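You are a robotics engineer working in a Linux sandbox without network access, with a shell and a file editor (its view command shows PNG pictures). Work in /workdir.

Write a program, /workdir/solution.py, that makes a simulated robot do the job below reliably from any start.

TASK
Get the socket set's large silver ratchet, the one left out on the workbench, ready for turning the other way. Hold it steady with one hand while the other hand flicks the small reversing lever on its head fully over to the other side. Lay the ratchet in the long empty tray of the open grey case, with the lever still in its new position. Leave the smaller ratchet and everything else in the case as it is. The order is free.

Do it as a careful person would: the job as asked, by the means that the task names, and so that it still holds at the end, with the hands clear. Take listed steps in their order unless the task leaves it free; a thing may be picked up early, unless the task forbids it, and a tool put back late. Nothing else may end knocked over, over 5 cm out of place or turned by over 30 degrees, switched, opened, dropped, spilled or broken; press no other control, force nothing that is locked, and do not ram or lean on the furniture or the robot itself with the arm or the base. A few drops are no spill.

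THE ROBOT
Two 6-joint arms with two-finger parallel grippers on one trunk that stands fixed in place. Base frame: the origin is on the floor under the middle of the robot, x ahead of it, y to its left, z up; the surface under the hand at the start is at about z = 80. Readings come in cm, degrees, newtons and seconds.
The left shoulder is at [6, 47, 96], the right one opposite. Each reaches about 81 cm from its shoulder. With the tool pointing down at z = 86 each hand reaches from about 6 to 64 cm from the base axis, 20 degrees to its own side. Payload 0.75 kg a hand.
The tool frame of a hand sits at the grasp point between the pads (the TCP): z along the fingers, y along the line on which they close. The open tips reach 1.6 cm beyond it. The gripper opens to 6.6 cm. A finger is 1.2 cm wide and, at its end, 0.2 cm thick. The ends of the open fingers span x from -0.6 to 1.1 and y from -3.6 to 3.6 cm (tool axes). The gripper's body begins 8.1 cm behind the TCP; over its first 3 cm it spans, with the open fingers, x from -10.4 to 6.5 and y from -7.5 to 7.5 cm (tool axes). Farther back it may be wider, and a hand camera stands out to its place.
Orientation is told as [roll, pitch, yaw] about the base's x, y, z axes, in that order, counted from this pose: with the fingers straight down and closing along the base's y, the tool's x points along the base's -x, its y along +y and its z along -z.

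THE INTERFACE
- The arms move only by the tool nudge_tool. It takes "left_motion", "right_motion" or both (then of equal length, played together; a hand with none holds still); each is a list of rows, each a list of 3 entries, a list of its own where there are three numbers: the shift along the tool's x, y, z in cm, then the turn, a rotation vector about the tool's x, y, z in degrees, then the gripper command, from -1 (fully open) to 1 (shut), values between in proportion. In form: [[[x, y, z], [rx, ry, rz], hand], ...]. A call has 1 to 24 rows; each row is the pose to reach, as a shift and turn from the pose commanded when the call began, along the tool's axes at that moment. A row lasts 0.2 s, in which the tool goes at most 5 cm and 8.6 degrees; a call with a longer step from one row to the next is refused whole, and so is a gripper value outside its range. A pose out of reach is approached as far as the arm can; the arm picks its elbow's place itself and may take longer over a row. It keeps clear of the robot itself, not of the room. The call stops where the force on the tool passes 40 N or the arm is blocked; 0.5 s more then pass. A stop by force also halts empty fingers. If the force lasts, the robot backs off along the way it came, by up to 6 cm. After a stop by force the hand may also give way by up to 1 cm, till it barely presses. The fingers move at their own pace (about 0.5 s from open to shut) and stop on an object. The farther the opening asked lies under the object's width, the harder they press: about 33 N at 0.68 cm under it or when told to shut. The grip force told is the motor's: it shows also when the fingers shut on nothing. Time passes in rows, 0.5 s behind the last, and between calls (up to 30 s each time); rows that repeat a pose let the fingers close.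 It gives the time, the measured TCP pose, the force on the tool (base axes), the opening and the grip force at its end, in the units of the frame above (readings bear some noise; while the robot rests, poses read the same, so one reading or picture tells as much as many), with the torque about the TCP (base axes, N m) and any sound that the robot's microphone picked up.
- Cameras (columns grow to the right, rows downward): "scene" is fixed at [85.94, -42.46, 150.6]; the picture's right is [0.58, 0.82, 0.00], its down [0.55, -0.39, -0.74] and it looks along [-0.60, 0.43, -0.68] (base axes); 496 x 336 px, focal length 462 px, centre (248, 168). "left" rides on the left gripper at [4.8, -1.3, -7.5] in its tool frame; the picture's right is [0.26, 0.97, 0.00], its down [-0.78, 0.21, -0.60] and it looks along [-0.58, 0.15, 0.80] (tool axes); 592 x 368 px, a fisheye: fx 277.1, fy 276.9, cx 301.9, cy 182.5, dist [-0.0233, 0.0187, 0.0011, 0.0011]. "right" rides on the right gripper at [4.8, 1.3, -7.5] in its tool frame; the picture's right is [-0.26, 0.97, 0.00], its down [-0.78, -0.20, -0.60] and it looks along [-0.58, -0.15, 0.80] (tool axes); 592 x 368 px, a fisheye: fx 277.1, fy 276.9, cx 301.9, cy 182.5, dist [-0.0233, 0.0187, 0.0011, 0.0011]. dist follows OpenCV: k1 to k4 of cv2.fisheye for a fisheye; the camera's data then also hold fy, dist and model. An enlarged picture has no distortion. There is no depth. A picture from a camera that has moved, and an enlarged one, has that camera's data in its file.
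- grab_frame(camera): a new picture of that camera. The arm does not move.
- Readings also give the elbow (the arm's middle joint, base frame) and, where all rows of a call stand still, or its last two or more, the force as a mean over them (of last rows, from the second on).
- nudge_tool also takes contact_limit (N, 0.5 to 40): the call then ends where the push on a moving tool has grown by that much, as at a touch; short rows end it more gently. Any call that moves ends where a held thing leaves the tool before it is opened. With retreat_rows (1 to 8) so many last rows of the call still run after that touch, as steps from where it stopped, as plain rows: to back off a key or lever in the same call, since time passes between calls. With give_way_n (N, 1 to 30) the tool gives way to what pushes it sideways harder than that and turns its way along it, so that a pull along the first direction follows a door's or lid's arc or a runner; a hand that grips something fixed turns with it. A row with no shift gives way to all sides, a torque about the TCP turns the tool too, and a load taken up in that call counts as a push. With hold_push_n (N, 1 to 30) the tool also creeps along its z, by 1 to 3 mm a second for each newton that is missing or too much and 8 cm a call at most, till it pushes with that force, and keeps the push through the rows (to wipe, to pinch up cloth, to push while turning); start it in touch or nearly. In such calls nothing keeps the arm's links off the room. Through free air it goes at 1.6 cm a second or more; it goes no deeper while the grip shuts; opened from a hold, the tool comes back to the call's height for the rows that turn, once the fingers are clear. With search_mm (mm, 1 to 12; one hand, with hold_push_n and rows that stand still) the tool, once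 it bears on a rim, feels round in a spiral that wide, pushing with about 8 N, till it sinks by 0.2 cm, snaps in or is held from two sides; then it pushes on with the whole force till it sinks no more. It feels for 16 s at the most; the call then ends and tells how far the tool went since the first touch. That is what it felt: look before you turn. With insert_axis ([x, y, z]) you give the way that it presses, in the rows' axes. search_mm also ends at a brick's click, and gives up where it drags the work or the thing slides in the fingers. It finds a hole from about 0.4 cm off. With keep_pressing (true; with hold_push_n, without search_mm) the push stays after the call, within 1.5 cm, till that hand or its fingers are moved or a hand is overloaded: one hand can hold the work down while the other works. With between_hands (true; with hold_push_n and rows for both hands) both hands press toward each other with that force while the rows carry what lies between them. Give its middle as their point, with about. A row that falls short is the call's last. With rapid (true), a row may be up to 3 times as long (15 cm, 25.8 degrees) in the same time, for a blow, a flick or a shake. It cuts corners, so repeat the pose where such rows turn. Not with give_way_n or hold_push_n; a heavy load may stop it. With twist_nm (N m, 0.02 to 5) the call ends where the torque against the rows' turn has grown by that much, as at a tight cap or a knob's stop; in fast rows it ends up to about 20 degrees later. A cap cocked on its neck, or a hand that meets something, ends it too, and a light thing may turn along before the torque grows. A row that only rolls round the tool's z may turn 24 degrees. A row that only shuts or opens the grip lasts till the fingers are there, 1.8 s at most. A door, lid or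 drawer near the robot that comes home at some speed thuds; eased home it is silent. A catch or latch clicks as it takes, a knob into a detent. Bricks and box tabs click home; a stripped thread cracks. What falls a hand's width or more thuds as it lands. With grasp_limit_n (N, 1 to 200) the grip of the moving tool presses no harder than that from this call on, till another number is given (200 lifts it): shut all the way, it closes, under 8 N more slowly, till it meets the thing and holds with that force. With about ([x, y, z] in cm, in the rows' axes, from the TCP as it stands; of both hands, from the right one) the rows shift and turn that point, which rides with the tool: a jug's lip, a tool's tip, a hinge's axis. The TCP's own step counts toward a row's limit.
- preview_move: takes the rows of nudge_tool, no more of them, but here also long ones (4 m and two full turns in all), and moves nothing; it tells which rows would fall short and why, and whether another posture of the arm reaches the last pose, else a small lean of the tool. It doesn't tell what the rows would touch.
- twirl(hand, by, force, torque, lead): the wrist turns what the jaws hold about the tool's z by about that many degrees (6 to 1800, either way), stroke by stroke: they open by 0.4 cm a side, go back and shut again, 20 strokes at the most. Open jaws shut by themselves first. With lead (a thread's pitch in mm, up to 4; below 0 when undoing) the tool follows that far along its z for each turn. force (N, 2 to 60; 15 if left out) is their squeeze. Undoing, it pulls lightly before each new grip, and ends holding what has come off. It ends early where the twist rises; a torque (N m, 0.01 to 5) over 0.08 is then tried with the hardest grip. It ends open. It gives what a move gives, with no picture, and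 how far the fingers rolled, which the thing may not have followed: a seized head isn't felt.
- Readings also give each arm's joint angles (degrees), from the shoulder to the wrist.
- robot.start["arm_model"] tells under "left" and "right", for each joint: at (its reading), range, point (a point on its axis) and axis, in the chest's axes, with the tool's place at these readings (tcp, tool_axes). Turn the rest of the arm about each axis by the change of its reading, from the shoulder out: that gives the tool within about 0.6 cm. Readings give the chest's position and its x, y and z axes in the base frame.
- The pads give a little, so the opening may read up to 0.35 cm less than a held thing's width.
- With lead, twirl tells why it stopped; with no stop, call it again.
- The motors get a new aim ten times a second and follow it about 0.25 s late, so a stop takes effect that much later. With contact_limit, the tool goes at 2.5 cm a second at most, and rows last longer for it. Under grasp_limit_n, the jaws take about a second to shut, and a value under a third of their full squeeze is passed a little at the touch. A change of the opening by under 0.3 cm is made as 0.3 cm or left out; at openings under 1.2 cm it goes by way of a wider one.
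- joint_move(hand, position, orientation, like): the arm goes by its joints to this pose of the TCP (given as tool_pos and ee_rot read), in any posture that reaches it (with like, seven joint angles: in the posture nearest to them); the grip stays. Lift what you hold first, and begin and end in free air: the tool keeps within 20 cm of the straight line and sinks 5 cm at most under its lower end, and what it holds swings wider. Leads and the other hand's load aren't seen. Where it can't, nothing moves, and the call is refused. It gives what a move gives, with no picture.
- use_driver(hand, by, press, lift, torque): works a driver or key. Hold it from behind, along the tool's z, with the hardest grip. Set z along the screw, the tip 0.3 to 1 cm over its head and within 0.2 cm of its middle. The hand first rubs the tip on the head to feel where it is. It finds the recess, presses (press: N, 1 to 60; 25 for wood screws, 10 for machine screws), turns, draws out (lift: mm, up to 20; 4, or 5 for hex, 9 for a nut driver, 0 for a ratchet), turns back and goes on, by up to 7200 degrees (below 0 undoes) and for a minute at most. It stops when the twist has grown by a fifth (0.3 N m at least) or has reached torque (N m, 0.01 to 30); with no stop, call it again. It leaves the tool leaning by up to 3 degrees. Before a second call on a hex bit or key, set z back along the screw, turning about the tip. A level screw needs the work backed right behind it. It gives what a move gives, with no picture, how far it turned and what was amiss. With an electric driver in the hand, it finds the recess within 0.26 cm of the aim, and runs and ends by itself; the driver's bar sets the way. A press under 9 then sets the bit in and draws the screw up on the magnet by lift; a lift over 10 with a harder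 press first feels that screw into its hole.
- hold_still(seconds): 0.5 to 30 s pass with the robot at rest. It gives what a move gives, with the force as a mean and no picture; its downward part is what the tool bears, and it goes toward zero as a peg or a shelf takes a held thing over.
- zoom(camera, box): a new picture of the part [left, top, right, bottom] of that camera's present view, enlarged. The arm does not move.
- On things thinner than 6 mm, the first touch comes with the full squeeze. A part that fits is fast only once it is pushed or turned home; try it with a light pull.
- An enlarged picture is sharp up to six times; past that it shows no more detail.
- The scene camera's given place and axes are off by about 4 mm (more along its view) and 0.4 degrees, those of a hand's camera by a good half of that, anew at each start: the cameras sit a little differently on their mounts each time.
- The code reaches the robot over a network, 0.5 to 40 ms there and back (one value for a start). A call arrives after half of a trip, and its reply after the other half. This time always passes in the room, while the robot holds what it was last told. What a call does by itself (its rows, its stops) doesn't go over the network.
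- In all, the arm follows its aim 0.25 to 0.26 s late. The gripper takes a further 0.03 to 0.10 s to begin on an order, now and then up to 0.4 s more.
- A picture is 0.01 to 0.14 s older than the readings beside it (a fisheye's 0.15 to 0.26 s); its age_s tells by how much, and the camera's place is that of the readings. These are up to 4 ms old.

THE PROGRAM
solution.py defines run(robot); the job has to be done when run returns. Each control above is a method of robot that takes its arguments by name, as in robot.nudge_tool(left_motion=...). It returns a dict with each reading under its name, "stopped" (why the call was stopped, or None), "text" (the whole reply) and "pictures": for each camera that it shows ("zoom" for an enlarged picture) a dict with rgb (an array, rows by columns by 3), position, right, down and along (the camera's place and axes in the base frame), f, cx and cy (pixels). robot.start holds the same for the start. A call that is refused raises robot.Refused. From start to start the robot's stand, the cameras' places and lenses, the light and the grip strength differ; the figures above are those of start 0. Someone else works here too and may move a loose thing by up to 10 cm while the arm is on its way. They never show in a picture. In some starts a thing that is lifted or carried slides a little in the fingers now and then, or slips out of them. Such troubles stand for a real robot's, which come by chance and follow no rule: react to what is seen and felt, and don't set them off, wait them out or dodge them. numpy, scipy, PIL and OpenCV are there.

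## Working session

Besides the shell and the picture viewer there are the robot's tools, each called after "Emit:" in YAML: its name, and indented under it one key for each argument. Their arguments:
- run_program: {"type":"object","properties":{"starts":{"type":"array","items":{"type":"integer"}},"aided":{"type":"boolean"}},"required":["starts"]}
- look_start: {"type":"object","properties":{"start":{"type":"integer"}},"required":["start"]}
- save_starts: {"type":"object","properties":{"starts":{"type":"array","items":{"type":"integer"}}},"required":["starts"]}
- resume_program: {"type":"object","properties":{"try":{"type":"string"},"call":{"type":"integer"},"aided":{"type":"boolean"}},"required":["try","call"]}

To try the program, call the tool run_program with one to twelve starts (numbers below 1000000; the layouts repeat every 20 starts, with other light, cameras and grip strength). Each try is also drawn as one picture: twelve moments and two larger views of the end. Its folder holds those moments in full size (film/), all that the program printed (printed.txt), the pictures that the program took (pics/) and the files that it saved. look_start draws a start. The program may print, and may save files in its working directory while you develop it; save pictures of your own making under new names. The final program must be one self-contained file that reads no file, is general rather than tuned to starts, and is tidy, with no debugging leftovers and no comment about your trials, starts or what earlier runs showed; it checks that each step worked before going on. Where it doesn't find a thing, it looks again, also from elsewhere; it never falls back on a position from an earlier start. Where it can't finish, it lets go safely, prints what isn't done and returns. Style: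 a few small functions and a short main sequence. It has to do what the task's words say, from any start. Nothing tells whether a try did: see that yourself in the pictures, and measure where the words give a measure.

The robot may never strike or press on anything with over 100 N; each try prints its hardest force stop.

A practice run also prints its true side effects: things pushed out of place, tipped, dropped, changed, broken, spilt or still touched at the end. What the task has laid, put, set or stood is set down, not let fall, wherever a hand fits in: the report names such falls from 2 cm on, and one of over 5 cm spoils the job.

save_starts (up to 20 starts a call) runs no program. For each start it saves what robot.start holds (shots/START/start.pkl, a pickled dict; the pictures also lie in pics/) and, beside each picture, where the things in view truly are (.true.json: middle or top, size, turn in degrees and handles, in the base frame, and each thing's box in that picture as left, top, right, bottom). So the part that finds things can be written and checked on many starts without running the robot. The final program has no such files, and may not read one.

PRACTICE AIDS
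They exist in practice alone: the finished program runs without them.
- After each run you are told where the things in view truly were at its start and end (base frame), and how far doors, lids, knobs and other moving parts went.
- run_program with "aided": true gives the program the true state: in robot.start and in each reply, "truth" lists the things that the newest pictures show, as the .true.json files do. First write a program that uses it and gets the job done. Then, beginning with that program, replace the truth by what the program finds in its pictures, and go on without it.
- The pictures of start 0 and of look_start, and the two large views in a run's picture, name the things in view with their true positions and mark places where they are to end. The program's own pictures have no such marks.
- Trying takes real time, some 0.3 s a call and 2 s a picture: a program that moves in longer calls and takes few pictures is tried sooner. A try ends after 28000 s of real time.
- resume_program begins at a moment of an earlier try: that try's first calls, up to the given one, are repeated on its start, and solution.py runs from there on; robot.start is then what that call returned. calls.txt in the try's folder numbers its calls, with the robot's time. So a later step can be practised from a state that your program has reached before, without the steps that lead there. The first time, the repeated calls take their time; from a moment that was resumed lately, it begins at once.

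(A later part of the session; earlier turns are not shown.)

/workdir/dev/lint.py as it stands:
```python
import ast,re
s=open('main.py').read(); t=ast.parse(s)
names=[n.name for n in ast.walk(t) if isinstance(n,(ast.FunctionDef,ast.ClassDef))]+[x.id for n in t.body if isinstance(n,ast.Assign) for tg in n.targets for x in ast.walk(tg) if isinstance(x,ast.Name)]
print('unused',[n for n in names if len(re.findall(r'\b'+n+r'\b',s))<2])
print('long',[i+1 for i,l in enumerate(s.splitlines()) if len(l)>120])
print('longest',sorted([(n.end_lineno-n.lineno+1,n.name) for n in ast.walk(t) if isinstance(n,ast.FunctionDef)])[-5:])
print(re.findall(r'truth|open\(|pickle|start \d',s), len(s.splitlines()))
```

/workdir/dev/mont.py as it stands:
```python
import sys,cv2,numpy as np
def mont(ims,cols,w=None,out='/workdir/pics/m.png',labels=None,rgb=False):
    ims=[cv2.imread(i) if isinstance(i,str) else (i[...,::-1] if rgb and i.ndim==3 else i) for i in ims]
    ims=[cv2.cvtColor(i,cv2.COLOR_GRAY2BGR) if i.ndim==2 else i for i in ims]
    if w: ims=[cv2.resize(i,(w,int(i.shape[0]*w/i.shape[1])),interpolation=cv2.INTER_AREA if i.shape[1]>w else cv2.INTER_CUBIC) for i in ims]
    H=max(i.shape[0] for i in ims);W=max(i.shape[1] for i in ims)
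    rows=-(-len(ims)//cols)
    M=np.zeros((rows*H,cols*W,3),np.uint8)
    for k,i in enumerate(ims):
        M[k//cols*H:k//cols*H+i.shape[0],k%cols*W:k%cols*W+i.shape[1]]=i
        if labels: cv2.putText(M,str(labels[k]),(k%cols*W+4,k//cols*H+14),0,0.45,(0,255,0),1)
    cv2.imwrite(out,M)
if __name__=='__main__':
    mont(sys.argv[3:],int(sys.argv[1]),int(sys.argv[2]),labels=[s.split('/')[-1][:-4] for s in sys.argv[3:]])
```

View /workdir/pics/m.png

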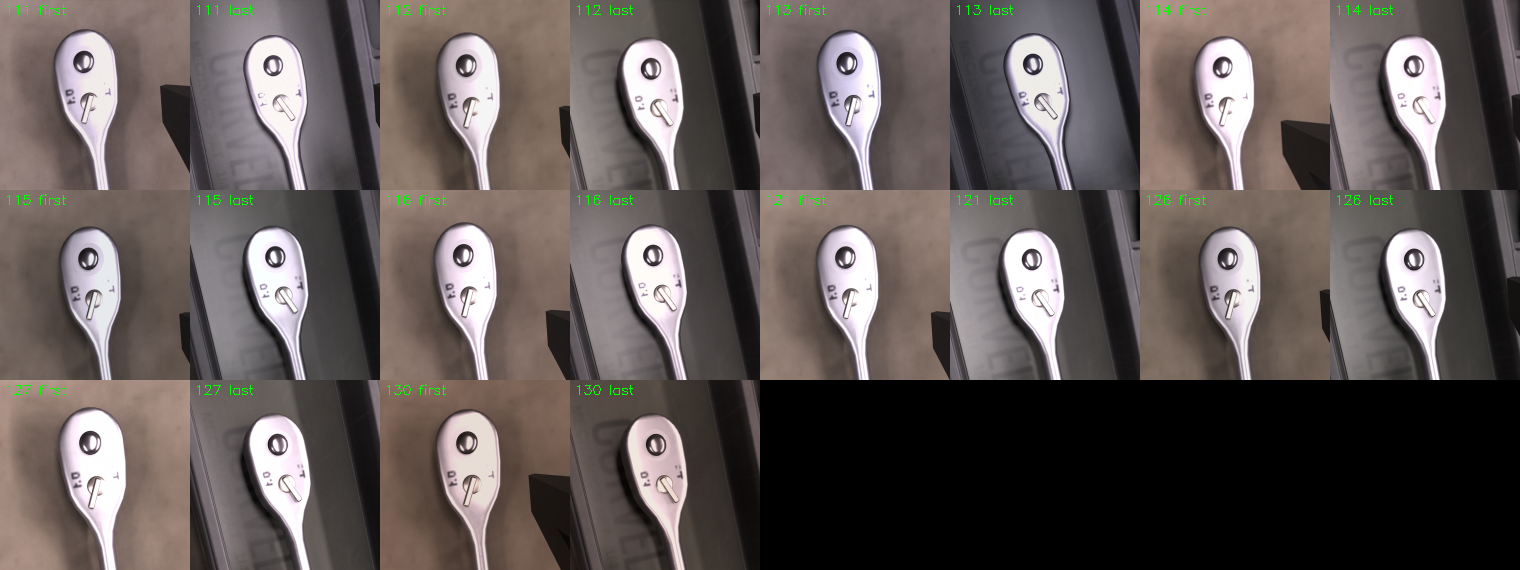

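Emit:
run_program:
  starts: [107,147,141,143,146,150,157,158,159,160,162]

```text
start 107: the program ran to its end; ended at 169 s after 136 calls; force stops 0; side effects: none; picture: runs/028_start107/film.png
truly, at the start (base frame, cm): large ratchet middle [39.5, -4.4, 81.3], turned -80.0 degrees; large ratchet reversing lever middle [38.3, 1.5, 82.5], turned to -24.0 degrees (shut -24.0, open 24.0); case parts tray top [61.9, 0.0, 80.8], turned -90.0 degrees; large ratchet release button middle [38.0, 3.8, 82.6], slid to -0.0 (shut 0.0, open 0.2); quarter drive socket middle [56.4, 22.0, 82.6], turned 98.0 degrees; quarter drive socket middle [56.4, -21.8, 82.6], turned -21.0 degrees; quarter drive socket middle [57.8, 22.0, 82.6], turned -9.0 degrees; quarter drive socket middle [57.9, -21.8, 82.6], turned -173.0 degrees; quarter drive socket middle [59.2, 22.0, 82.6], turned 36.0 degrees; quarter drive socket middle [59.4, -21.8, 82.6], turned 159.0 degrees; quarter drive socket middle [60.7, 22.0, 82.6], turned -105.0 degrees; quarter drive socket middle [60.9, -21.8, 82.6], turned -12.0 degrees; quarter drive socket middle [62.4, 22.0, 82.6], turned 90.0 degrees; quarter drive socket middle [62.5, -21.8, 82.6], turned 81.0 degrees; flange nut middle [61.0, 28.2, 82.3], turned -90.0 degrees; quarter drive socket middle [64.1, 22.0, 82.6], turned 88.0 degrees
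truly, at the end (base frame, cm): large ratchet middle [61.3, -5.2, 82.1], turned -89.0 degrees; large ratchet reversing lever middle [61.3, 0.9, 83.3], turned to 24.0 degrees (shut -24.0, open 24.0); case parts tray top [61.9, 0.0, 80.8], turned -90.0 degrees; quarter drive socket middle [56.4, -21.8, 82.6], turned -21.0 degrees; quarter drive socket middle [56.4, 22.0, 82.6], turned 98.0 degrees; quarter drive socket middle [57.9, -21.8, 82.6], turned -173.0 degrees; quarter drive socket middle [57.8, 22.0, 82.6], turned -9.0 degrees; quarter drive socket middle [59.4, -21.8, 82.6], turned 159.0 degrees; quarter drive socket middle [59.2, 22.0, 82.6], turned 36.0 degrees; quarter drive socket middle [60.9, -21.8, 82.6], turned -12.0 degrees; quarter drive socket middle [60.7, 22.0, 82.6], turned -105.0 degrees; flange nut middle [61.0, 28.2, 82.3], turned -90.0 degrees; quarter drive socket middle [62.5, -21.8, 82.6], turned 81.0 degrees; quarter drive socket middle [62.3, 22.0, 82.6], turned 90.0 degrees; quarter drive socket middle [64.2, -21.8, 82.6], turned 153.0 degrees; quarter drive socket middle [64.1, 22.0, 82.6], turned 88.0 degrees
truly, parts that move: large ratchet reversing lever turns from -24 (shut) to 24 (open) degrees: -24 at the start, -24 to 24 on the way, 24 at the end; large ratchet release button slides from 0 (shut) to 2 (open) mm: -0 at the start, -0 to -0 on the way, -0 at the end; small ratchet reversing lever turns from -24 (shut) to 24 (open) degrees: -24 at the start, -24 to -24 on the way, -24 at the end
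Done: the lever is reversed and the ratchet lies in the tray.

start 147: the program ran to its end; ended at 156 s after 129 calls; force stops 0; side effects: none; picture: runs/028_start147/film.png
truly, at the start (base frame, cm): large ratchet middle [39.5, -4.4, 81.3], turned -80.0 degrees; large ratchet reversing lever middle [38.3, 1.5, 82.5], turned to -24.0 degrees (shut -24.0, open 24.0); case parts tray top [61.9, 0.0, 80.8], turned -90.0 degrees; large ratchet release button middle [38.0, 3.8, 82.6], slid to -0.0 (shut 0.0, open 0.2); quarter drive socket middle [56.4, 22.0, 82.6], turned 98.0 degrees; quarter drive socket middle [57.8, 22.0, 82.6], turned -9.0 degrees; quarter drive socket middle [59.2, 22.0, 82.6], turned 36.0 degrees; quarter drive socket middle [56.4, -21.8, 82.6], turned -21.0 degrees; quarter drive socket middle [60.7, 22.0, 82.6], turned -105.0 degrees; quarter drive socket middle [57.9, -21.8, 82.6], turned -173.0 degrees; quarter drive socket middle [62.4, 22.0, 82.6], turned 90.0 degrees; flange nut middle [61.0, 28.2, 82.3], turned -90.0 degrees; quarter drive socket middle [59.4, -21.8, 82.6], turned 159.0 degrees; wide stud washer middle [61.0, 28.2, 81.9], turned -90.0 degrees; quarter drive socket middle [64.1, 22.0, 82.6], turned 88.0 degrees; quarter drive socket middle [60.9, -21.8, 82.6], turned -12.0 degrees
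truly, at the end (base frame, cm): large ratchet middle [62.3, -5.5, 82.0], turned -91.0 degrees; large ratchet reversing lever middle [63.0, 0.6, 82.7], turned to 24.0 degrees (shut -24.0, open 24.0); case parts tray top [61.9, 0.0, 80.8], turned -90.0 degrees; quarter drive socket middle [56.4, 22.0, 82.6], turned 98.0 degrees; quarter drive socket middle [56.4, -21.8, 82.6], turned -21.0 degrees; quarter drive socket middle [57.8, 22.0, 82.6], turned -9.0 degrees; quarter drive socket middle [57.9, -21.8, 82.6], turned -173.0 degrees; quarter drive socket middle [59.2, 22.0, 82.6], turned 36.0 degrees; quarter drive socket middle [59.4, -21.8, 82.6], turned 159.0 degrees; quarter drive socket middle [60.7, 22.0, 82.6], turned -105.0 degrees; quarter drive socket middle [60.9, -21.8, 82.6], turned -12.0 degrees; flange nut middle [61.0, 28.2, 82.3], turned -90.0 degrees; wide stud washer middle [61.0, 28.2, 81.9], turned -90.0 degrees; quarter drive socket middle [62.3, 22.0, 82.6], turned 90.0 degrees; quarter drive socket middle [62.5, -21.8, 82.6], turned 81.0 degrees; quarter drive socket middle [64.1, 22.0, 82.6], turned 88.0 degrees
truly, parts that move: large ratchet reversing lever turns from -24 (shut) to 24 (open) degrees: -24 at the start, -24 to 24 on the way, 24 at the end; large ratchet release button slides from 0 (shut) to 2 (open) mm: -0 at the start, -0 to -0 on the way, -0 at the end; small ratchet reversing lever turns from -24 (shut) to 24 (open) degrees: -24 at the start, -24 to -24 on the way, -24 at the end; large ratchet square drive turns from 0 (shut) to 360 (open) degrees: -0.2 at the start, -0.2 to -0.2 on the way, -0.2 at the end
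Done: the lever is reversed and the ratchet lies in the tray.

start 141: the program ran to its end; ended at 195 s after 164 calls; force stops 0; side effects: none; picture: runs/028_start141/film.png
truly, at the start (base frame, cm): large ratchet middle [44.5, -19.4, 81.3], turned -80.0 degrees; large ratchet reversing lever middle [43.3, -13.5, 82.5], turned to -24.0 degrees (shut -24.0, open 24.0); case parts tray top [66.9, -15.0, 80.8], turned -90.0 degrees; large ratchet release button middle [43.0, -11.1, 82.6], slid to -0.0 (shut 0.0, open 0.2); quarter drive socket middle [61.4, -36.8, 82.6], turned -21.0 degrees; quarter drive socket middle [62.9, -36.8, 82.6], turned -173.0 degrees; quarter drive socket middle [64.4, -36.8, 82.6], turned 159.0 degrees; quarter drive socket middle [61.4, 7.0, 82.6], turned 98.0 degrees; quarter drive socket middle [65.9, -36.8, 82.6], turned -12.0 degrees; quarter drive socket middle [62.8, 7.0, 82.6], turned -9.0 degrees; quarter drive socket middle [67.5, -36.8, 82.6], turned 81.0 degrees; quarter drive socket middle [64.2, 7.0, 82.6], turned 36.0 degrees; bench parts drawer middle [46.7, 7.2, 67.6], slid to 0.0 (shut 0.0, open 33.0); quarter drive socket middle [69.2, -36.8, 82.6], turned 153.0 degrees; quarter drive socket middle [65.7, 7.0, 82.6], turned -105.0 degrees; quarter drive socket middle [71.0, -36.8, 82.6], turned 87.0 degrees
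truly, at the end (base frame, cm): large ratchet middle [67.0, -20.8, 82.1], turned -89.0 degrees; large ratchet reversing lever middle [67.0, -14.8, 83.3], turned to 24.0 degrees (shut -24.0, open 24.0); case parts tray top [66.9, -15.0, 80.8], turned -90.0 degrees; quarter drive socket middle [61.4, -36.8, 82.6], turned -21.0 degrees; quarter drive socket middle [62.9, -36.8, 82.6], turned -173.0 degrees; bench parts drawer middle [46.7, 7.2, 67.6], slid to 0.0 (shut 0.0, open 33.0); quarter drive socket middle [64.4, -36.8, 82.6], turned 159.0 degrees; quarter drive socket middle [61.4, 7.0, 82.6], turned 98.0 degrees
truly, parts that move: large ratchet reversing lever turns from -24 (shut) to 24 (open) degrees: -24 at the start, -24 to 24 on the way, 24 at the end; large ratchet release button slides from 0 (shut) to 2 (open) mm: -0 at the start, -0 to -0 on the way, -0 at the end; bench parts drawer slides from 0 (shut) to 330 (open) mm: 0 at the start, 0 to 0 on the way, 0 at the end; small ratchet reversing lever turns from -24 (shut) to 24 (open) degrees: -24 at the start, -24 to -24 on the way, -24 at the end
Done: the lever is reversed and the ratchet lies in the tray.

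start 143: the program ran to its end; ended at 153 s after 122 calls; force stops 0; side effects: none; picture: runs/028_start143/film.png
truly, at the start (base frame, cm): large ratchet middle [34.5, -9.4, 81.3], turned -80.0 degrees; large ratchet reversing lever middle [33.3, -3.5, 82.5], turned to -24.0 degrees (shut -24.0, open 24.0); case parts tray top [56.9, -5.0, 80.8], turned -90.0 degrees; large ratchet release button middle [33.0, -1.2, 82.6], slid to -0.0 (shut 0.0, open 0.2); quarter drive socket middle [51.4, -26.8, 82.6], turned -21.0 degrees; quarter drive socket middle [52.9, -26.8, 82.6], turned -173.0 degrees; quarter drive socket middle [54.4, -26.8, 82.6], turned 159.0 degrees; quarter drive socket middle [55.9, -26.8, 82.6], turned -12.0 degrees; quarter drive socket middle [57.5, -26.8, 82.6], turned 81.0 degrees; quarter drive socket middle [59.2, -26.8, 82.6], turned 153.0 degrees; quarter drive socket middle [61.0, -26.8, 82.6], turned 87.0 degrees; quarter drive socket middle [62.9, -26.8, 82.6], turned -115.0 degrees; quarter drive socket middle [51.4, 17.0, 82.6], turned 98.0 degrees; quarter drive socket middle [65.0, -26.8, 82.6], turned 6.0 degrees; quarter drive socket middle [52.8, 17.0, 82.6], turned -9.0 degrees; quarter drive socket middle [54.2, 17.0, 82.6], turned 36.0 degrees
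truly, at the end (base frame, cm): large ratchet middle [56.8, -10.5, 82.1], turned -89.0 degrees; large ratchet reversing lever middle [56.8, -4.4, 83.3], turned to 24.0 degrees (shut -24.0, open 24.0); case parts tray top [56.9, -5.0, 80.8], turned -90.0 degrees; quarter drive socket middle [51.4, -26.8, 82.6], turned -21.0 degrees; quarter drive socket middle [51.4, 17.0, 82.6], turned 98.0 degrees; quarter drive socket middle [52.9, -26.8, 82.6], turned -173.0 degrees; quarter drive socket middle [52.8, 17.0, 82.6], turned -9.0 degrees; quarter drive socket middle [54.4, -26.8, 82.6], turned 159.0 degrees; quarter drive socket middle [54.2, 17.0, 82.6], turned 36.0 degrees; quarter drive socket middle [55.9, -26.8, 82.6], turned -12.0 degrees; flange nut middle [56.0, 23.2, 82.3], turned -90.0 degrees; wide stud washer middle [56.0, 23.2, 81.9], turned -90.0 degrees; quarter drive socket middle [55.7, 17.0, 82.6], turned -105.0 degrees; quarter drive socket middle [57.5, -26.8, 82.6], turned 81.0 degrees; quarter drive socket middle [57.4, 17.0, 82.6], turned 90.0 degrees; quarter drive socket middle [59.2, -26.8, 82.6], turned 153.0 degrees
truly, parts that move: large ratchet reversing lever turns from -24 (shut) to 24 (open) degrees: -24 at the start, -24 to 24 on the way, 24 at the end; large ratchet release button slides from 0 (shut) to 2 (open) mm: -0 at the start, -0 to -0 on the way, -0 at the end; small ratchet reversing lever turns from -24 (shut) to 24 (open) degrees: -24 at the start, -24 to -24 on the way, -24 at the end
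Done: the lever is reversed and the ratchet lies in the tray.

start 146: the program ran to its end; ended at 221 s after 190 calls; force stops 0; side effects: none; picture: runs/028_start146/film.png
truly, at the start (base frame, cm): large ratchet middle [44.5, -19.4, 81.3], turned -80.0 degrees; case parts tray top [66.9, -15.0, 80.8], turned -90.0 degrees; quarter drive socket middle [61.4, 7.0, 82.6], turned 98.0 degrees; quarter drive socket middle [62.8, 7.0, 82.6], turned -9.0 degrees; quarter drive socket middle [64.2, 7.0, 82.6], turned 36.0 degrees; quarter drive socket middle [65.7, 7.0, 82.6], turned -105.0 degrees; quarter drive socket middle [67.4, 7.0, 82.6], turned 90.0 degrees; flange nut middle [66.0, 13.2, 82.3], turned -90.0 degrees; wide stud washer middle [66.0, 13.2, 81.9], turned -90.0 degrees; quarter drive socket middle [69.1, 7.0, 82.6], turned 88.0 degrees; quarter drive socket middle [71.0, 7.0, 82.6], turned 89.0 degrees; quarter drive socket middle [61.4, -36.8, 82.6], turned -21.0 degrees; quarter drive socket middle [72.9, 7.0, 82.6], turned -42.0 degrees; quarter drive socket middle [62.9, -36.8, 82.6], turned -173.0 degrees; small ratchet reversing lever middle [75.1, -0.6, 83.7], turned to -24.0 degrees (shut -24.0, open 24.0); small ratchet middle [75.2, -4.8, 83.0], turned -90.0 degrees
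truly, at the end (base frame, cm): large ratchet middle [67.1, -20.9, 82.1], turned -90.0 degrees; large ratchet reversing lever middle [67.2, -14.9, 83.3], turned to 24.0 degrees (shut -24.0, open 24.0); case parts tray top [66.9, -15.0, 80.8], turned -90.0 degrees; quarter drive socket middle [61.4, -36.8, 82.6], turned -21.0 degrees; quarter drive socket middle [62.9, -36.8, 82.6], turned -173.0 degrees; bench parts drawer middle [46.7, 7.2, 67.6], slid to 0.0 (shut 0.0, open 33.0); quarter drive socket middle [64.4, -36.8, 82.6], turned 159.0 degrees; quarter drive socket middle [61.4, 7.0, 82.6], turned 98.0 degrees
truly, parts that move: small ratchet reversing lever turns from -24 (shut) to 24 (open) degrees: -24 at the start, -24 to -24 on the way, -24 at the end; large ratchet reversing lever turns from -24 (shut) to 24 (open) degrees: -24 at the start, -24 to 24 on the way, 24 at the end; large ratchet release button slides from 0 (shut) to 2 (open) mm: -0 at the start, -0 to -0 on the way, -0 at the end; small ratchet release button slides from 0 (shut) to 2 (open) mm: -0 at the start, -0 to -0 on the way, -0 at the end; bench parts drawer slides from 0 (shut) to 330 (open) mm: 0 at the start, 0 to 0 on the way, 0 at the end
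Done: the lever is reversed and the ratchet lies in the tray.

start 150: the program ran to its end; ended at 216 s after 168 calls; force stops 0; side effects: none; picture: runs/028_start150/film.png
truly, at the start (base frame, cm): large ratchet middle [39.5, -4.4, 81.3], turned -80.0 degrees; large ratchet reversing lever middle [38.3, 1.5, 82.5], turned to -24.0 degrees (shut -24.0, open 24.0); case parts tray top [61.9, 0.0, 80.8], turned -90.0 degrees; large ratchet release button middle [38.0, 3.9, 82.6], slid to -0.0 (shut 0.0, open 0.2); quarter drive socket middle [56.4, -21.8, 82.6], turned -21.0 degrees; quarter drive socket middle [57.9, -21.8, 82.6], turned -173.0 degrees; quarter drive socket middle [59.4, -21.8, 82.6], turned 159.0 degrees; quarter drive socket middle [60.9, -21.8, 82.6], turned -12.0 degrees; quarter drive socket middle [62.5, -21.8, 82.6], turned 81.0 degrees; quarter drive socket middle [64.2, -21.8, 82.6], turned 153.0 degrees; quarter drive socket middle [66.0, -21.8, 82.6], turned 87.0 degrees; quarter drive socket middle [56.4, 22.0, 82.6], turned 98.0 degrees; quarter drive socket middle [67.9, -21.8, 82.6], turned -115.0 degrees; quarter drive socket middle [57.8, 22.0, 82.6], turned -9.0 degrees; quarter drive socket middle [70.0, -21.8, 82.6], turned 6.0 degrees; quarter drive socket middle [59.2, 22.0, 82.6], turned 36.0 degrees
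truly, at the end (base frame, cm): large ratchet middle [61.7, -5.2, 81.7], turned -91.0 degrees; case parts tray top [61.9, 0.0, 80.8], turned -90.0 degrees; quarter drive socket middle [56.4, 22.0, 82.6], turned 98.0 degrees; quarter drive socket middle [56.4, -21.8, 82.6], turned -21.0 degrees; bench parts drawer middle [41.7, 22.2, 67.6], slid to 0.0 (shut 0.0, open 33.0); quarter drive socket middle [57.8, 22.0, 82.6], turned -9.0 degrees; quarter drive socket middle [57.9, -21.8, 82.6], turned -173.0 degrees; quarter drive socket middle [59.2, 22.0, 82.6], turned 36.0 degrees; quarter drive socket middle [59.4, -21.8, 82.6], turned 159.0 degrees; quarter drive socket middle [60.7, 22.0, 82.6], turned -105.0 degrees; flange nut middle [61.0, 28.2, 82.3], turned -90.0 degrees; wide stud washer middle [61.0, 28.2, 81.9], turned -90.0 degrees; quarter drive socket middle [60.9, -21.8, 82.6], turned -12.0 degrees; bench tool drawer middle [41.7, -42.3, 67.6], slid to 0.0 (shut 0.0, open 33.0); quarter drive socket middle [62.3, 22.0, 82.6], turned 90.0 degrees; quarter drive socket middle [62.5, -21.8, 82.6], turned 81.0 degrees
truly, parts that move: large ratchet reversing lever turns from -24 (shut) to 24 (open) degrees: -24 at the start, -24 to 24 on the way, 23.2 at the end; large ratchet release button slides from 0 (shut) to 2 (open) mm: -0 at the start, -0 to -0 on the way, -0 at the end; bench parts drawer slides from 0 (shut) to 330 (open) mm: 0 at the start, 0 to 0 on the way, 0 at the end; bench tool drawer slides from 0 (shut) to 330 (open) mm: 0 at the start, 0 to 0 on the way, 0 at the end; small ratchet reversing lever turns from -24 (shut) to 24 (open) degrees: -24 at the start, -24 to -24 on the way, -24 at the end; large ratchet square drive turns from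 0 (shut) to 360 (open) degrees: -0.8 at the start, -0.8 to -0.8 on the way, -0.8 at the end; small ratchet release button slides from 0 (shut) to 2 (open) mm: -0 at the start, -0 to -0 on the way, -0 at the end
A step failed: the ratchet has slipped out of the hand
As the ratchet lies now, the lever is out of sight; it was over when last seen.
As the ratchet lies now, the lever is out of sight; it was over when last seen.
Done: the lever is reversed and the ratchet lies in the tray.

start 157: the program ran to its end; ended at 154 s after 121 calls; force stops 0; side effects: none; picture: runs/028_start157/film.png
truly, at the start (base frame, cm): large ratchet middle [39.5, -9.4, 81.3], turned -80.0 degrees; large ratchet reversing lever middle [38.3, -3.5, 82.5], turned to -24.0 degrees (shut -24.0, open 24.0); case parts tray top [61.9, -5.0, 80.8], turned -90.0 degrees; large ratchet release button middle [38.0, -1.2, 82.6], slid to -0.0 (shut 0.0, open 0.2); quarter drive socket middle [56.4, 17.0, 82.6], turned 98.0 degrees; quarter drive socket middle [56.4, -26.8, 82.6], turned -21.0 degrees; quarter drive socket middle [57.8, 17.0, 82.6], turned -9.0 degrees; quarter drive socket middle [57.9, -26.8, 82.6], turned -173.0 degrees; quarter drive socket middle [59.2, 17.0, 82.6], turned 36.0 degrees; quarter drive socket middle [59.4, -26.8, 82.6], turned 159.0 degrees; quarter drive socket middle [60.7, 17.0, 82.6], turned -105.0 degrees; quarter drive socket middle [60.9, -26.8, 82.6], turned -12.0 degrees; quarter drive socket middle [62.5, -26.8, 82.6], turned 81.0 degrees; quarter drive socket middle [62.4, 17.0, 82.6], turned 90.0 degrees; flange nut middle [61.0, 23.2, 82.3], turned -90.0 degrees; quarter drive socket middle [64.2, -26.8, 82.6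], turned 153.0 degrees
truly, at the end (base frame, cm): large ratchet middle [62.1, -10.2, 82.1], turned -89.0 degrees; large ratchet reversing lever middle [62.1, -4.2, 83.3], turned to 24.0 degrees (shut -24.0, open 24.0); case parts tray top [61.9, -5.0, 80.8], turned -90.0 degrees; quarter drive socket middle [56.4, -26.8, 82.6], turned -21.0 degrees; quarter drive socket middle [56.4, 17.0, 82.6], turned 98.0 degrees; quarter drive socket middle [57.9, -26.8, 82.6], turned -173.0 degrees; quarter drive socket middle [57.8, 17.0, 82.6], turned -9.0 degrees; quarter drive socket middle [59.4, -26.8, 82.6], turned 159.0 degrees; quarter drive socket middle [59.2, 17.0, 82.6], turned 36.0 degrees; quarter drive socket middle [60.9, -26.8, 82.6], turned -12.0 degrees; flange nut middle [61.0, 23.2, 82.3], turned -90.0 degrees; quarter drive socket middle [60.7, 17.0, 82.6], turned -105.0 degrees; quarter drive socket middle [62.5, -26.8, 82.6], turned 81.0 degrees; quarter drive socket middle [62.4, 17.0, 82.6], turned 90.0 degrees; quarter drive socket middle [64.2, -26.8, 82.6], turned 153.0 degrees; quarter drive socket middle [64.1, 17.0, 82.6], turned 88.0 degrees
truly, parts that move: large ratchet reversing lever turns from -24 (shut) to 24 (open) degrees: -24 at the start, -24 to 24 on the way, 24 at the end; large ratchet release button slides from 0 (shut) to 2 (open) mm: -0 at the start, -0 to -0 on the way, -0 at the end; small ratchet reversing lever turns from -24 (shut) to 24 (open) degrees: -24 at the start, -24 to -24 on the way, -24 at the end
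Done: the lever is reversed and the ratchet lies in the tray.

start 158: the program ran to its end; ended at 160 s after 128 calls; force stops 0; side effects: none; picture: runs/028_start158/film.png
truly, at the start (base frame, cm): large ratchet middle [39.5, -9.4, 81.3], turned -80.0 degrees; large ratchet reversing lever middle [38.3, -3.5, 82.5], turned to -24.0 degrees (shut -24.0, open 24.0); case parts tray top [61.9, -5.0, 80.8], turned -90.0 degrees; large ratchet release button middle [38.0, -1.2, 82.6], slid to -0.0 (shut 0.0, open 0.2); quarter drive socket middle [56.4, 17.0, 82.6], turned 98.0 degrees; quarter drive socket middle [57.8, 17.0, 82.6], turned -9.0 degrees; quarter drive socket middle [59.2, 17.0, 82.6], turned 36.0 degrees; quarter drive socket middle [60.7, 17.0, 82.6], turned -105.0 degrees; quarter drive socket middle [62.4, 17.0, 82.6], turned 90.0 degrees; flange nut middle [61.0, 23.2, 82.3], turned -90.0 degrees; wide stud washer middle [61.0, 23.2, 81.9], turned -90.0 degrees; quarter drive socket middle [64.1, 17.0, 82.6], turned 88.0 degrees; quarter drive socket middle [66.0, 17.0, 82.6], turned 89.0 degrees; quarter drive socket middle [67.9, 17.0, 82.6], turned -42.0 degrees; quarter drive socket middle [56.4, -26.8, 82.6], turned -21.0 degrees; small ratchet reversing lever middle [70.1, 9.4, 83.7], turned to -24.0 degrees (shut -24.0, open 24.0)
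truly, at the end (base frame, cm): large ratchet middle [61.8, -10.7, 82.1], turned -89.0 degrees; large ratchet reversing lever middle [61.8, -4.6, 83.3], turned to 24.0 degrees (shut -24.0, open 24.0); case parts tray top [61.9, -5.0, 80.8], turned -90.0 degrees; quarter drive socket middle [56.4, -26.8, 82.6], turned -21.0 degrees; quarter drive socket middle [56.4, 17.0, 82.6], turned 98.0 degrees; quarter drive socket middle [57.9, -26.8, 82.6], turned -173.0 degrees; quarter drive socket middle [57.8, 17.0, 82.6], turned -9.0 degrees; quarter drive socket middle [59.4, -26.8, 82.6], turned 159.0 degrees; quarter drive socket middle [59.2, 17.0, 82.6], turned 36.0 degrees; quarter drive socket middle [60.9, -26.8, 82.6], turned -12.0 degrees; flange nut middle [61.0, 23.2, 82.3], turned -90.0 degrees; wide stud washer middle [61.0, 23.2, 81.9], turned -90.0 degrees; quarter drive socket middle [60.7, 17.0, 82.6], turned -105.0 degrees; quarter drive socket middle [62.5, -26.8, 82.6], turned 81.0 degrees; quarter drive socket middle [62.4, 17.0, 82.6], turned 90.0 degrees; quarter drive socket middle [64.2, -26.8, 82.6], turned 153.0 degrees
truly, parts that move: large ratchet reversing lever turns from -24 (shut) to 24 (open) degrees: -24 at the start, -24 to 24 on the way, 24 at the end; large ratchet release button slides from 0 (shut) to 2 (open) mm: -0 at the start, -0 to -0 on the way, -0 at the end; small ratchet reversing lever turns from -24 (shut) to 24 (open) degrees: -24 at the start, -24 to -24 on the way, -24 at the end
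Done: the lever is reversed and the ratchet lies in the tray.

start 159: the program ran to its end; ended at 159 s after 129 calls; force stops 0; side effects: none; picture: runs/028_start159/film.png
truly, at the start (base frame, cm): large ratchet middle [39.5, -9.4, 81.3], turned -80.0 degrees; large ratchet reversing lever middle [38.3, -3.5, 82.5], turned to -24.0 degrees (shut -24.0, open 24.0); case parts tray top [61.9, -5.0, 80.8], turned -90.0 degrees; large ratchet release button middle [38.0, -1.2, 82.6], slid to -0.0 (shut 0.0, open 0.2); quarter drive socket middle [56.4, -26.8, 82.6], turned -21.0 degrees; quarter drive socket middle [57.9, -26.8, 82.6], turned -173.0 degrees; quarter drive socket middle [59.4, -26.8, 82.6], turned 159.0 degrees; quarter drive socket middle [60.9, -26.8, 82.6], turned -12.0 degrees; quarter drive socket middle [62.5, -26.8, 82.6], turned 81.0 degrees; quarter drive socket middle [64.2, -26.8, 82.6], turned 153.0 degrees; quarter drive socket middle [66.0, -26.8, 82.6], turned 87.0 degrees; quarter drive socket middle [67.9, -26.8, 82.6], turned -115.0 degrees; quarter drive socket middle [56.4, 17.0, 82.6], turned 98.0 degrees; quarter drive socket middle [57.8, 17.0, 82.6], turned -9.0 degrees; quarter drive socket middle [70.0, -26.8, 82.6], turned 6.0 degrees; quarter drive socket middle [59.2, 17.0, 82.6], turned 36.0 degrees
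truly, at the end (base frame, cm): large ratchet middle [61.8, -10.8, 82.1], turned -89.0 degrees; large ratchet reversing lever middle [61.9, -4.7, 83.3], turned to 24.0 degrees (shut -24.0, open 24.0); case parts tray top [61.9, -5.0, 80.8], turned -90.0 degrees; quarter drive socket middle [56.4, -26.8, 82.6], turned -21.0 degrees; quarter drive socket middle [57.9, -26.8, 82.6], turned -173.0 degrees; quarter drive socket middle [56.4, 17.0, 82.6], turned 98.0 degrees; bench parts drawer middle [41.7, 17.2, 67.6], slid to 0.0 (shut 0.0, open 33.0); quarter drive socket middle [57.8, 17.0, 82.6], turned -9.0 degrees; quarter drive socket middle [59.4, -26.8, 82.6], turned 159.0 degrees; quarter drive socket middle [59.2, 17.0, 82.6], turned 36.0 degrees; quarter drive socket middle [60.9, -26.8, 82.6], turned -12.0 degrees; quarter drive socket middle [60.7, 17.0, 82.6], turned -105.0 degrees; quarter drive socket middle [62.5, -26.8, 82.6], turned 81.0 degrees; bench tool drawer middle [41.7, -47.3, 67.6], slid to 0.0 (shut 0.0, open 33.0); quarter drive socket middle [62.4, 17.0, 82.6], turned 90.0 degrees; quarter drive socket middle [64.2, -26.8, 82.6], turned 153.0 degrees
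truly, parts that move: large ratchet reversing lever turns from -24 (shut) to 24 (open) degrees: -24 at the start, -24 to 24 on the way, 24 at the end; large ratchet release button slides from 0 (shut) to 2 (open) mm: -0 at the start, -0 to -0 on the way, -0 at the end; bench parts drawer slides from 0 (shut) to 330 (open) mm: 0 at the start, 0 to 0 on the way, 0 at the end; bench tool drawer slides from 0 (shut) to 330 (open) mm: 0 at the start, 0 to 0 on the way, 0 at the end; small ratchet reversing lever turns from -24 (shut) to 24 (open) degrees: -24 at the start, -24 to -24 on the way, -24 at the end
Done: the lever is reversed and the ratchet lies in the tray.

start 160: the program ran to its end; ended at 156 s after 126 calls; force stops 0; side effects: none; picture: runs/028_start160/film.png
truly, at the start (base frame, cm): large ratchet middle [34.5, -14.4, 81.3], turned -80.0 degrees; large ratchet reversing lever middle [33.3, -8.5, 82.5], turned to -24.0 degrees (shut -24.0, open 24.0); case parts tray top [56.9, -10.0, 80.8], turned -90.0 degrees; large ratchet release button middle [33.0, -6.2, 82.6], slid to -0.0 (shut 0.0, open 0.2); quarter drive socket middle [51.4, 12.0, 82.6], turned 98.0 degrees; quarter drive socket middle [52.8, 12.0, 82.6], turned -9.0 degrees; quarter drive socket middle [51.4, -31.8, 82.6], turned -21.0 degrees; quarter drive socket middle [54.2, 12.0, 82.6], turned 36.0 degrees; quarter drive socket middle [52.9, -31.8, 82.6], turned -173.0 degrees; quarter drive socket middle [54.4, -31.8, 82.6], turned 159.0 degrees; quarter drive socket middle [55.7, 12.0, 82.6], turned -105.0 degrees; quarter drive socket middle [55.9, -31.8, 82.6], turned -12.0 degrees; quarter drive socket middle [57.4, 12.0, 82.6], turned 90.0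 degrees; quarter drive socket middle [57.5, -31.8, 82.6], turned 81.0 degrees; quarter drive socket middle [59.1, 12.0, 82.6], turned 88.0 degrees; flange nut middle [56.0, 18.2, 82.3], turned -90.0 degrees
truly, at the end (base frame, cm): large ratchet middle [57.2, -15.4, 82.1], turned -88.0 degrees; large ratchet reversing lever middle [57.1, -9.4, 83.3], turned to 24.0 degrees (shut -24.0, open 24.0); case parts tray top [56.9, -10.0, 80.8], turned -90.0 degrees; quarter drive socket middle [51.4, -31.8, 82.6], turned -21.0 degrees; quarter drive socket middle [52.9, -31.8, 82.6], turned -173.0 degrees; quarter drive socket middle [51.4, 12.0, 82.6], turned 98.0 degrees; quarter drive socket middle [54.4, -31.8, 82.6], turned 159.0 degrees; quarter drive socket middle [52.8, 12.0, 82.6], turned -9.0 degrees; quarter drive socket middle [55.9, -31.8, 82.6], turned -12.0 degrees; flange nut middle [56.0, 18.2, 82.3], turned -90.0 degrees; wide stud washer middle [56.0, 18.2, 81.9], turned -90.0 degrees; quarter drive socket middle [54.2, 12.0, 82.6], turned 36.0 degrees; quarter drive socket middle [57.5, -31.8, 82.6], turned 81.0 degrees; quarter drive socket middle [55.7, 12.0, 82.6], turned -105.0 degrees; quarter drive socket middle [59.2, -31.8, 82.6], turned 153.0 degrees; quarter drive socket middle [57.4, 12.0, 82.6], turned 90.0 degrees
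truly, parts that move: large ratchet reversing lever turns from -24 (shut) to 24 (open) degrees: -24 at the start, -24 to 24 on the way, 24 at the end; large ratchet release button slides from 0 (shut) to 2 (open) mm: -0 at the start, -0 to -0 on the way, -0 at the end; small ratchet reversing lever turns from -24 (shut) to 24 (open) degrees: -24 at the start, -24 to -24 on the way, -24 at the end
Done: the lever is reversed and the ratchet lies in the tray.

start 162: the program ran to its end; ended at 162 s after 127 calls; force stops 0; side effects: none; picture: runs/028_start162/film.png
truly, at the start (base frame, cm): large ratchet middle [39.5, -4.4, 81.3], turned -80.0 degrees; large ratchet reversing lever middle [38.3, 1.5, 82.5], turned to -24.0 degrees (shut -24.0, open 24.0); case parts tray top [61.9, 0.0, 80.8], turned -90.0 degrees; large ratchet release button middle [38.0, 3.8, 82.6], slid to -0.0 (shut 0.0, open 0.2); quarter drive socket middle [56.4, -21.8, 82.6], turned -21.0 degrees; quarter drive socket middle [56.4, 22.0, 82.6], turned 98.0 degrees; quarter drive socket middle [57.9, -21.8, 82.6], turned -173.0 degrees; quarter drive socket middle [57.8, 22.0, 82.6], turned -9.0 degrees; quarter drive socket middle [59.4, -21.8, 82.6], turned 159.0 degrees; quarter drive socket middle [59.2, 22.0, 82.6], turned 36.0 degrees; quarter drive socket middle [60.9, -21.8, 82.6], turned -12.0 degrees; quarter drive socket middle [60.7, 22.0, 82.6], turned -105.0 degrees; quarter drive socket middle [62.5, -21.8, 82.6], turned 81.0 degrees; quarter drive socket middle [62.4, 22.0, 82.6], turned 90.0 degrees; quarter drive socket middle [64.2, -21.8, 82.6], turned 153.0 degrees; flange nut middle [61.0, 28.2, 82.3], turned -90.0 degrees
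truly, at the end (base frame, cm): large ratchet middle [61.5, -5.5, 82.1], turned -89.0 degrees; large ratchet reversing lever middle [61.5, 0.6, 83.3], turned to 24.0 degrees (shut -24.0, open 24.0); case parts tray top [61.9, 0.0, 80.8], turned -90.0 degrees; quarter drive socket middle [56.4, -21.8, 82.6], turned -21.0 degrees; quarter drive socket middle [56.4, 22.0, 82.6], turned 98.0 degrees; quarter drive socket middle [57.8, 22.0, 82.6], turned -9.0 degrees; quarter drive socket middle [57.9, -21.8, 82.6], turned -173.0 degrees; quarter drive socket middle [59.2, 22.0, 82.6], turned 36.0 degrees; quarter drive socket middle [59.4, -21.8, 82.6], turned 159.0 degrees; quarter drive socket middle [60.7, 22.0, 82.6], turned -105.0 degrees; quarter drive socket middle [60.9, -21.8, 82.6], turned -12.0 degrees; flange nut middle [61.0, 28.2, 82.3], turned -90.0 degrees; wide stud washer middle [61.0, 28.2, 81.9], turned -90.0 degrees; quarter drive socket middle [62.3, 22.0, 82.6], turned 90.0 degrees; quarter drive socket middle [62.5, -21.8, 82.6], turned 81.0 degrees; quarter drive socket middle [64.1, 22.0, 82.6], turned 88.0 degrees
truly, parts that move: large ratchet reversing lever turns from -24 (shut) to 24 (open) degrees: -24 at the start, -24 to 24 on the way, 24 at the end; large ratchet release button slides from 0 (shut) to 2 (open) mm: -0 at the start, -0 to -0 on the way, -0 at the end; small ratchet reversing lever turns from -24 (shut) to 24 (open) degrees: -24 at the start, -24 to -24 on the way, -24 at the end; small ratchet release button slides from 0 (shut) to 2 (open) mm: -0 at the start, -0 to -0 on the way, -0 at the end
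Done: the lever is reversed and the ratchet lies in the tray.
```

```bash
cd /workdir/dev; python - <<'E'
import glob
from mont import mont
ims=[];lab=[]
for n in (147,150):
    d=f'/workdir/runs/028_start{n}'
    z=sorted(glob.glob(d+'/pics/*_zoom.png')); r=sorted(glob.glob(d+'/pics/*_right.png'))
    ims+= [r[-2],r[-1],z[-1]]; lab+=[f'{n} held',f'{n} laid',f'{n} head']
mont(ims,3,360,labels=lab)
E
python lint.py; cmp main.py ../solution.py && cmp ../solution.py ../runs/028_start162/solution.py && cmp ../solution.py ../runs/027_start111/solution.py && echo same; grep -n 'open(\|pickle\|truth\|print(' ../solution.py
```

```text
unused ['run', '__matmul__', '__add__']
long []
longest [(18, 'do_job'), (19, 'glide'), (19, 'transfer'), (20, 'search'), (22, 'fit')]
[] 736
same
686:            print(f"As the ratchet lies now, {trouble}; it was over when last seen.")
728:            print("Done: the lever is reversed and the ratchet lies in the tray.")
731:            print("A step failed:", trouble)
733:        print("Not done:", "laying the ratchet in the tray." if lever.over else "the lever and the tray.")
```

View /workdir/pics/m.png

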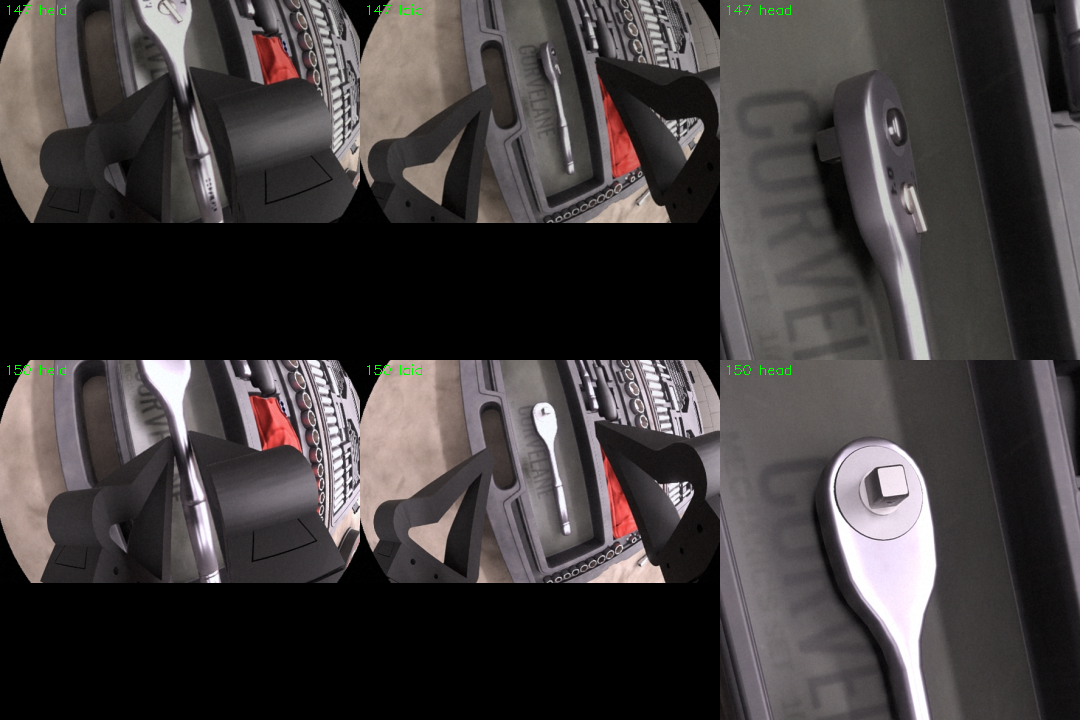

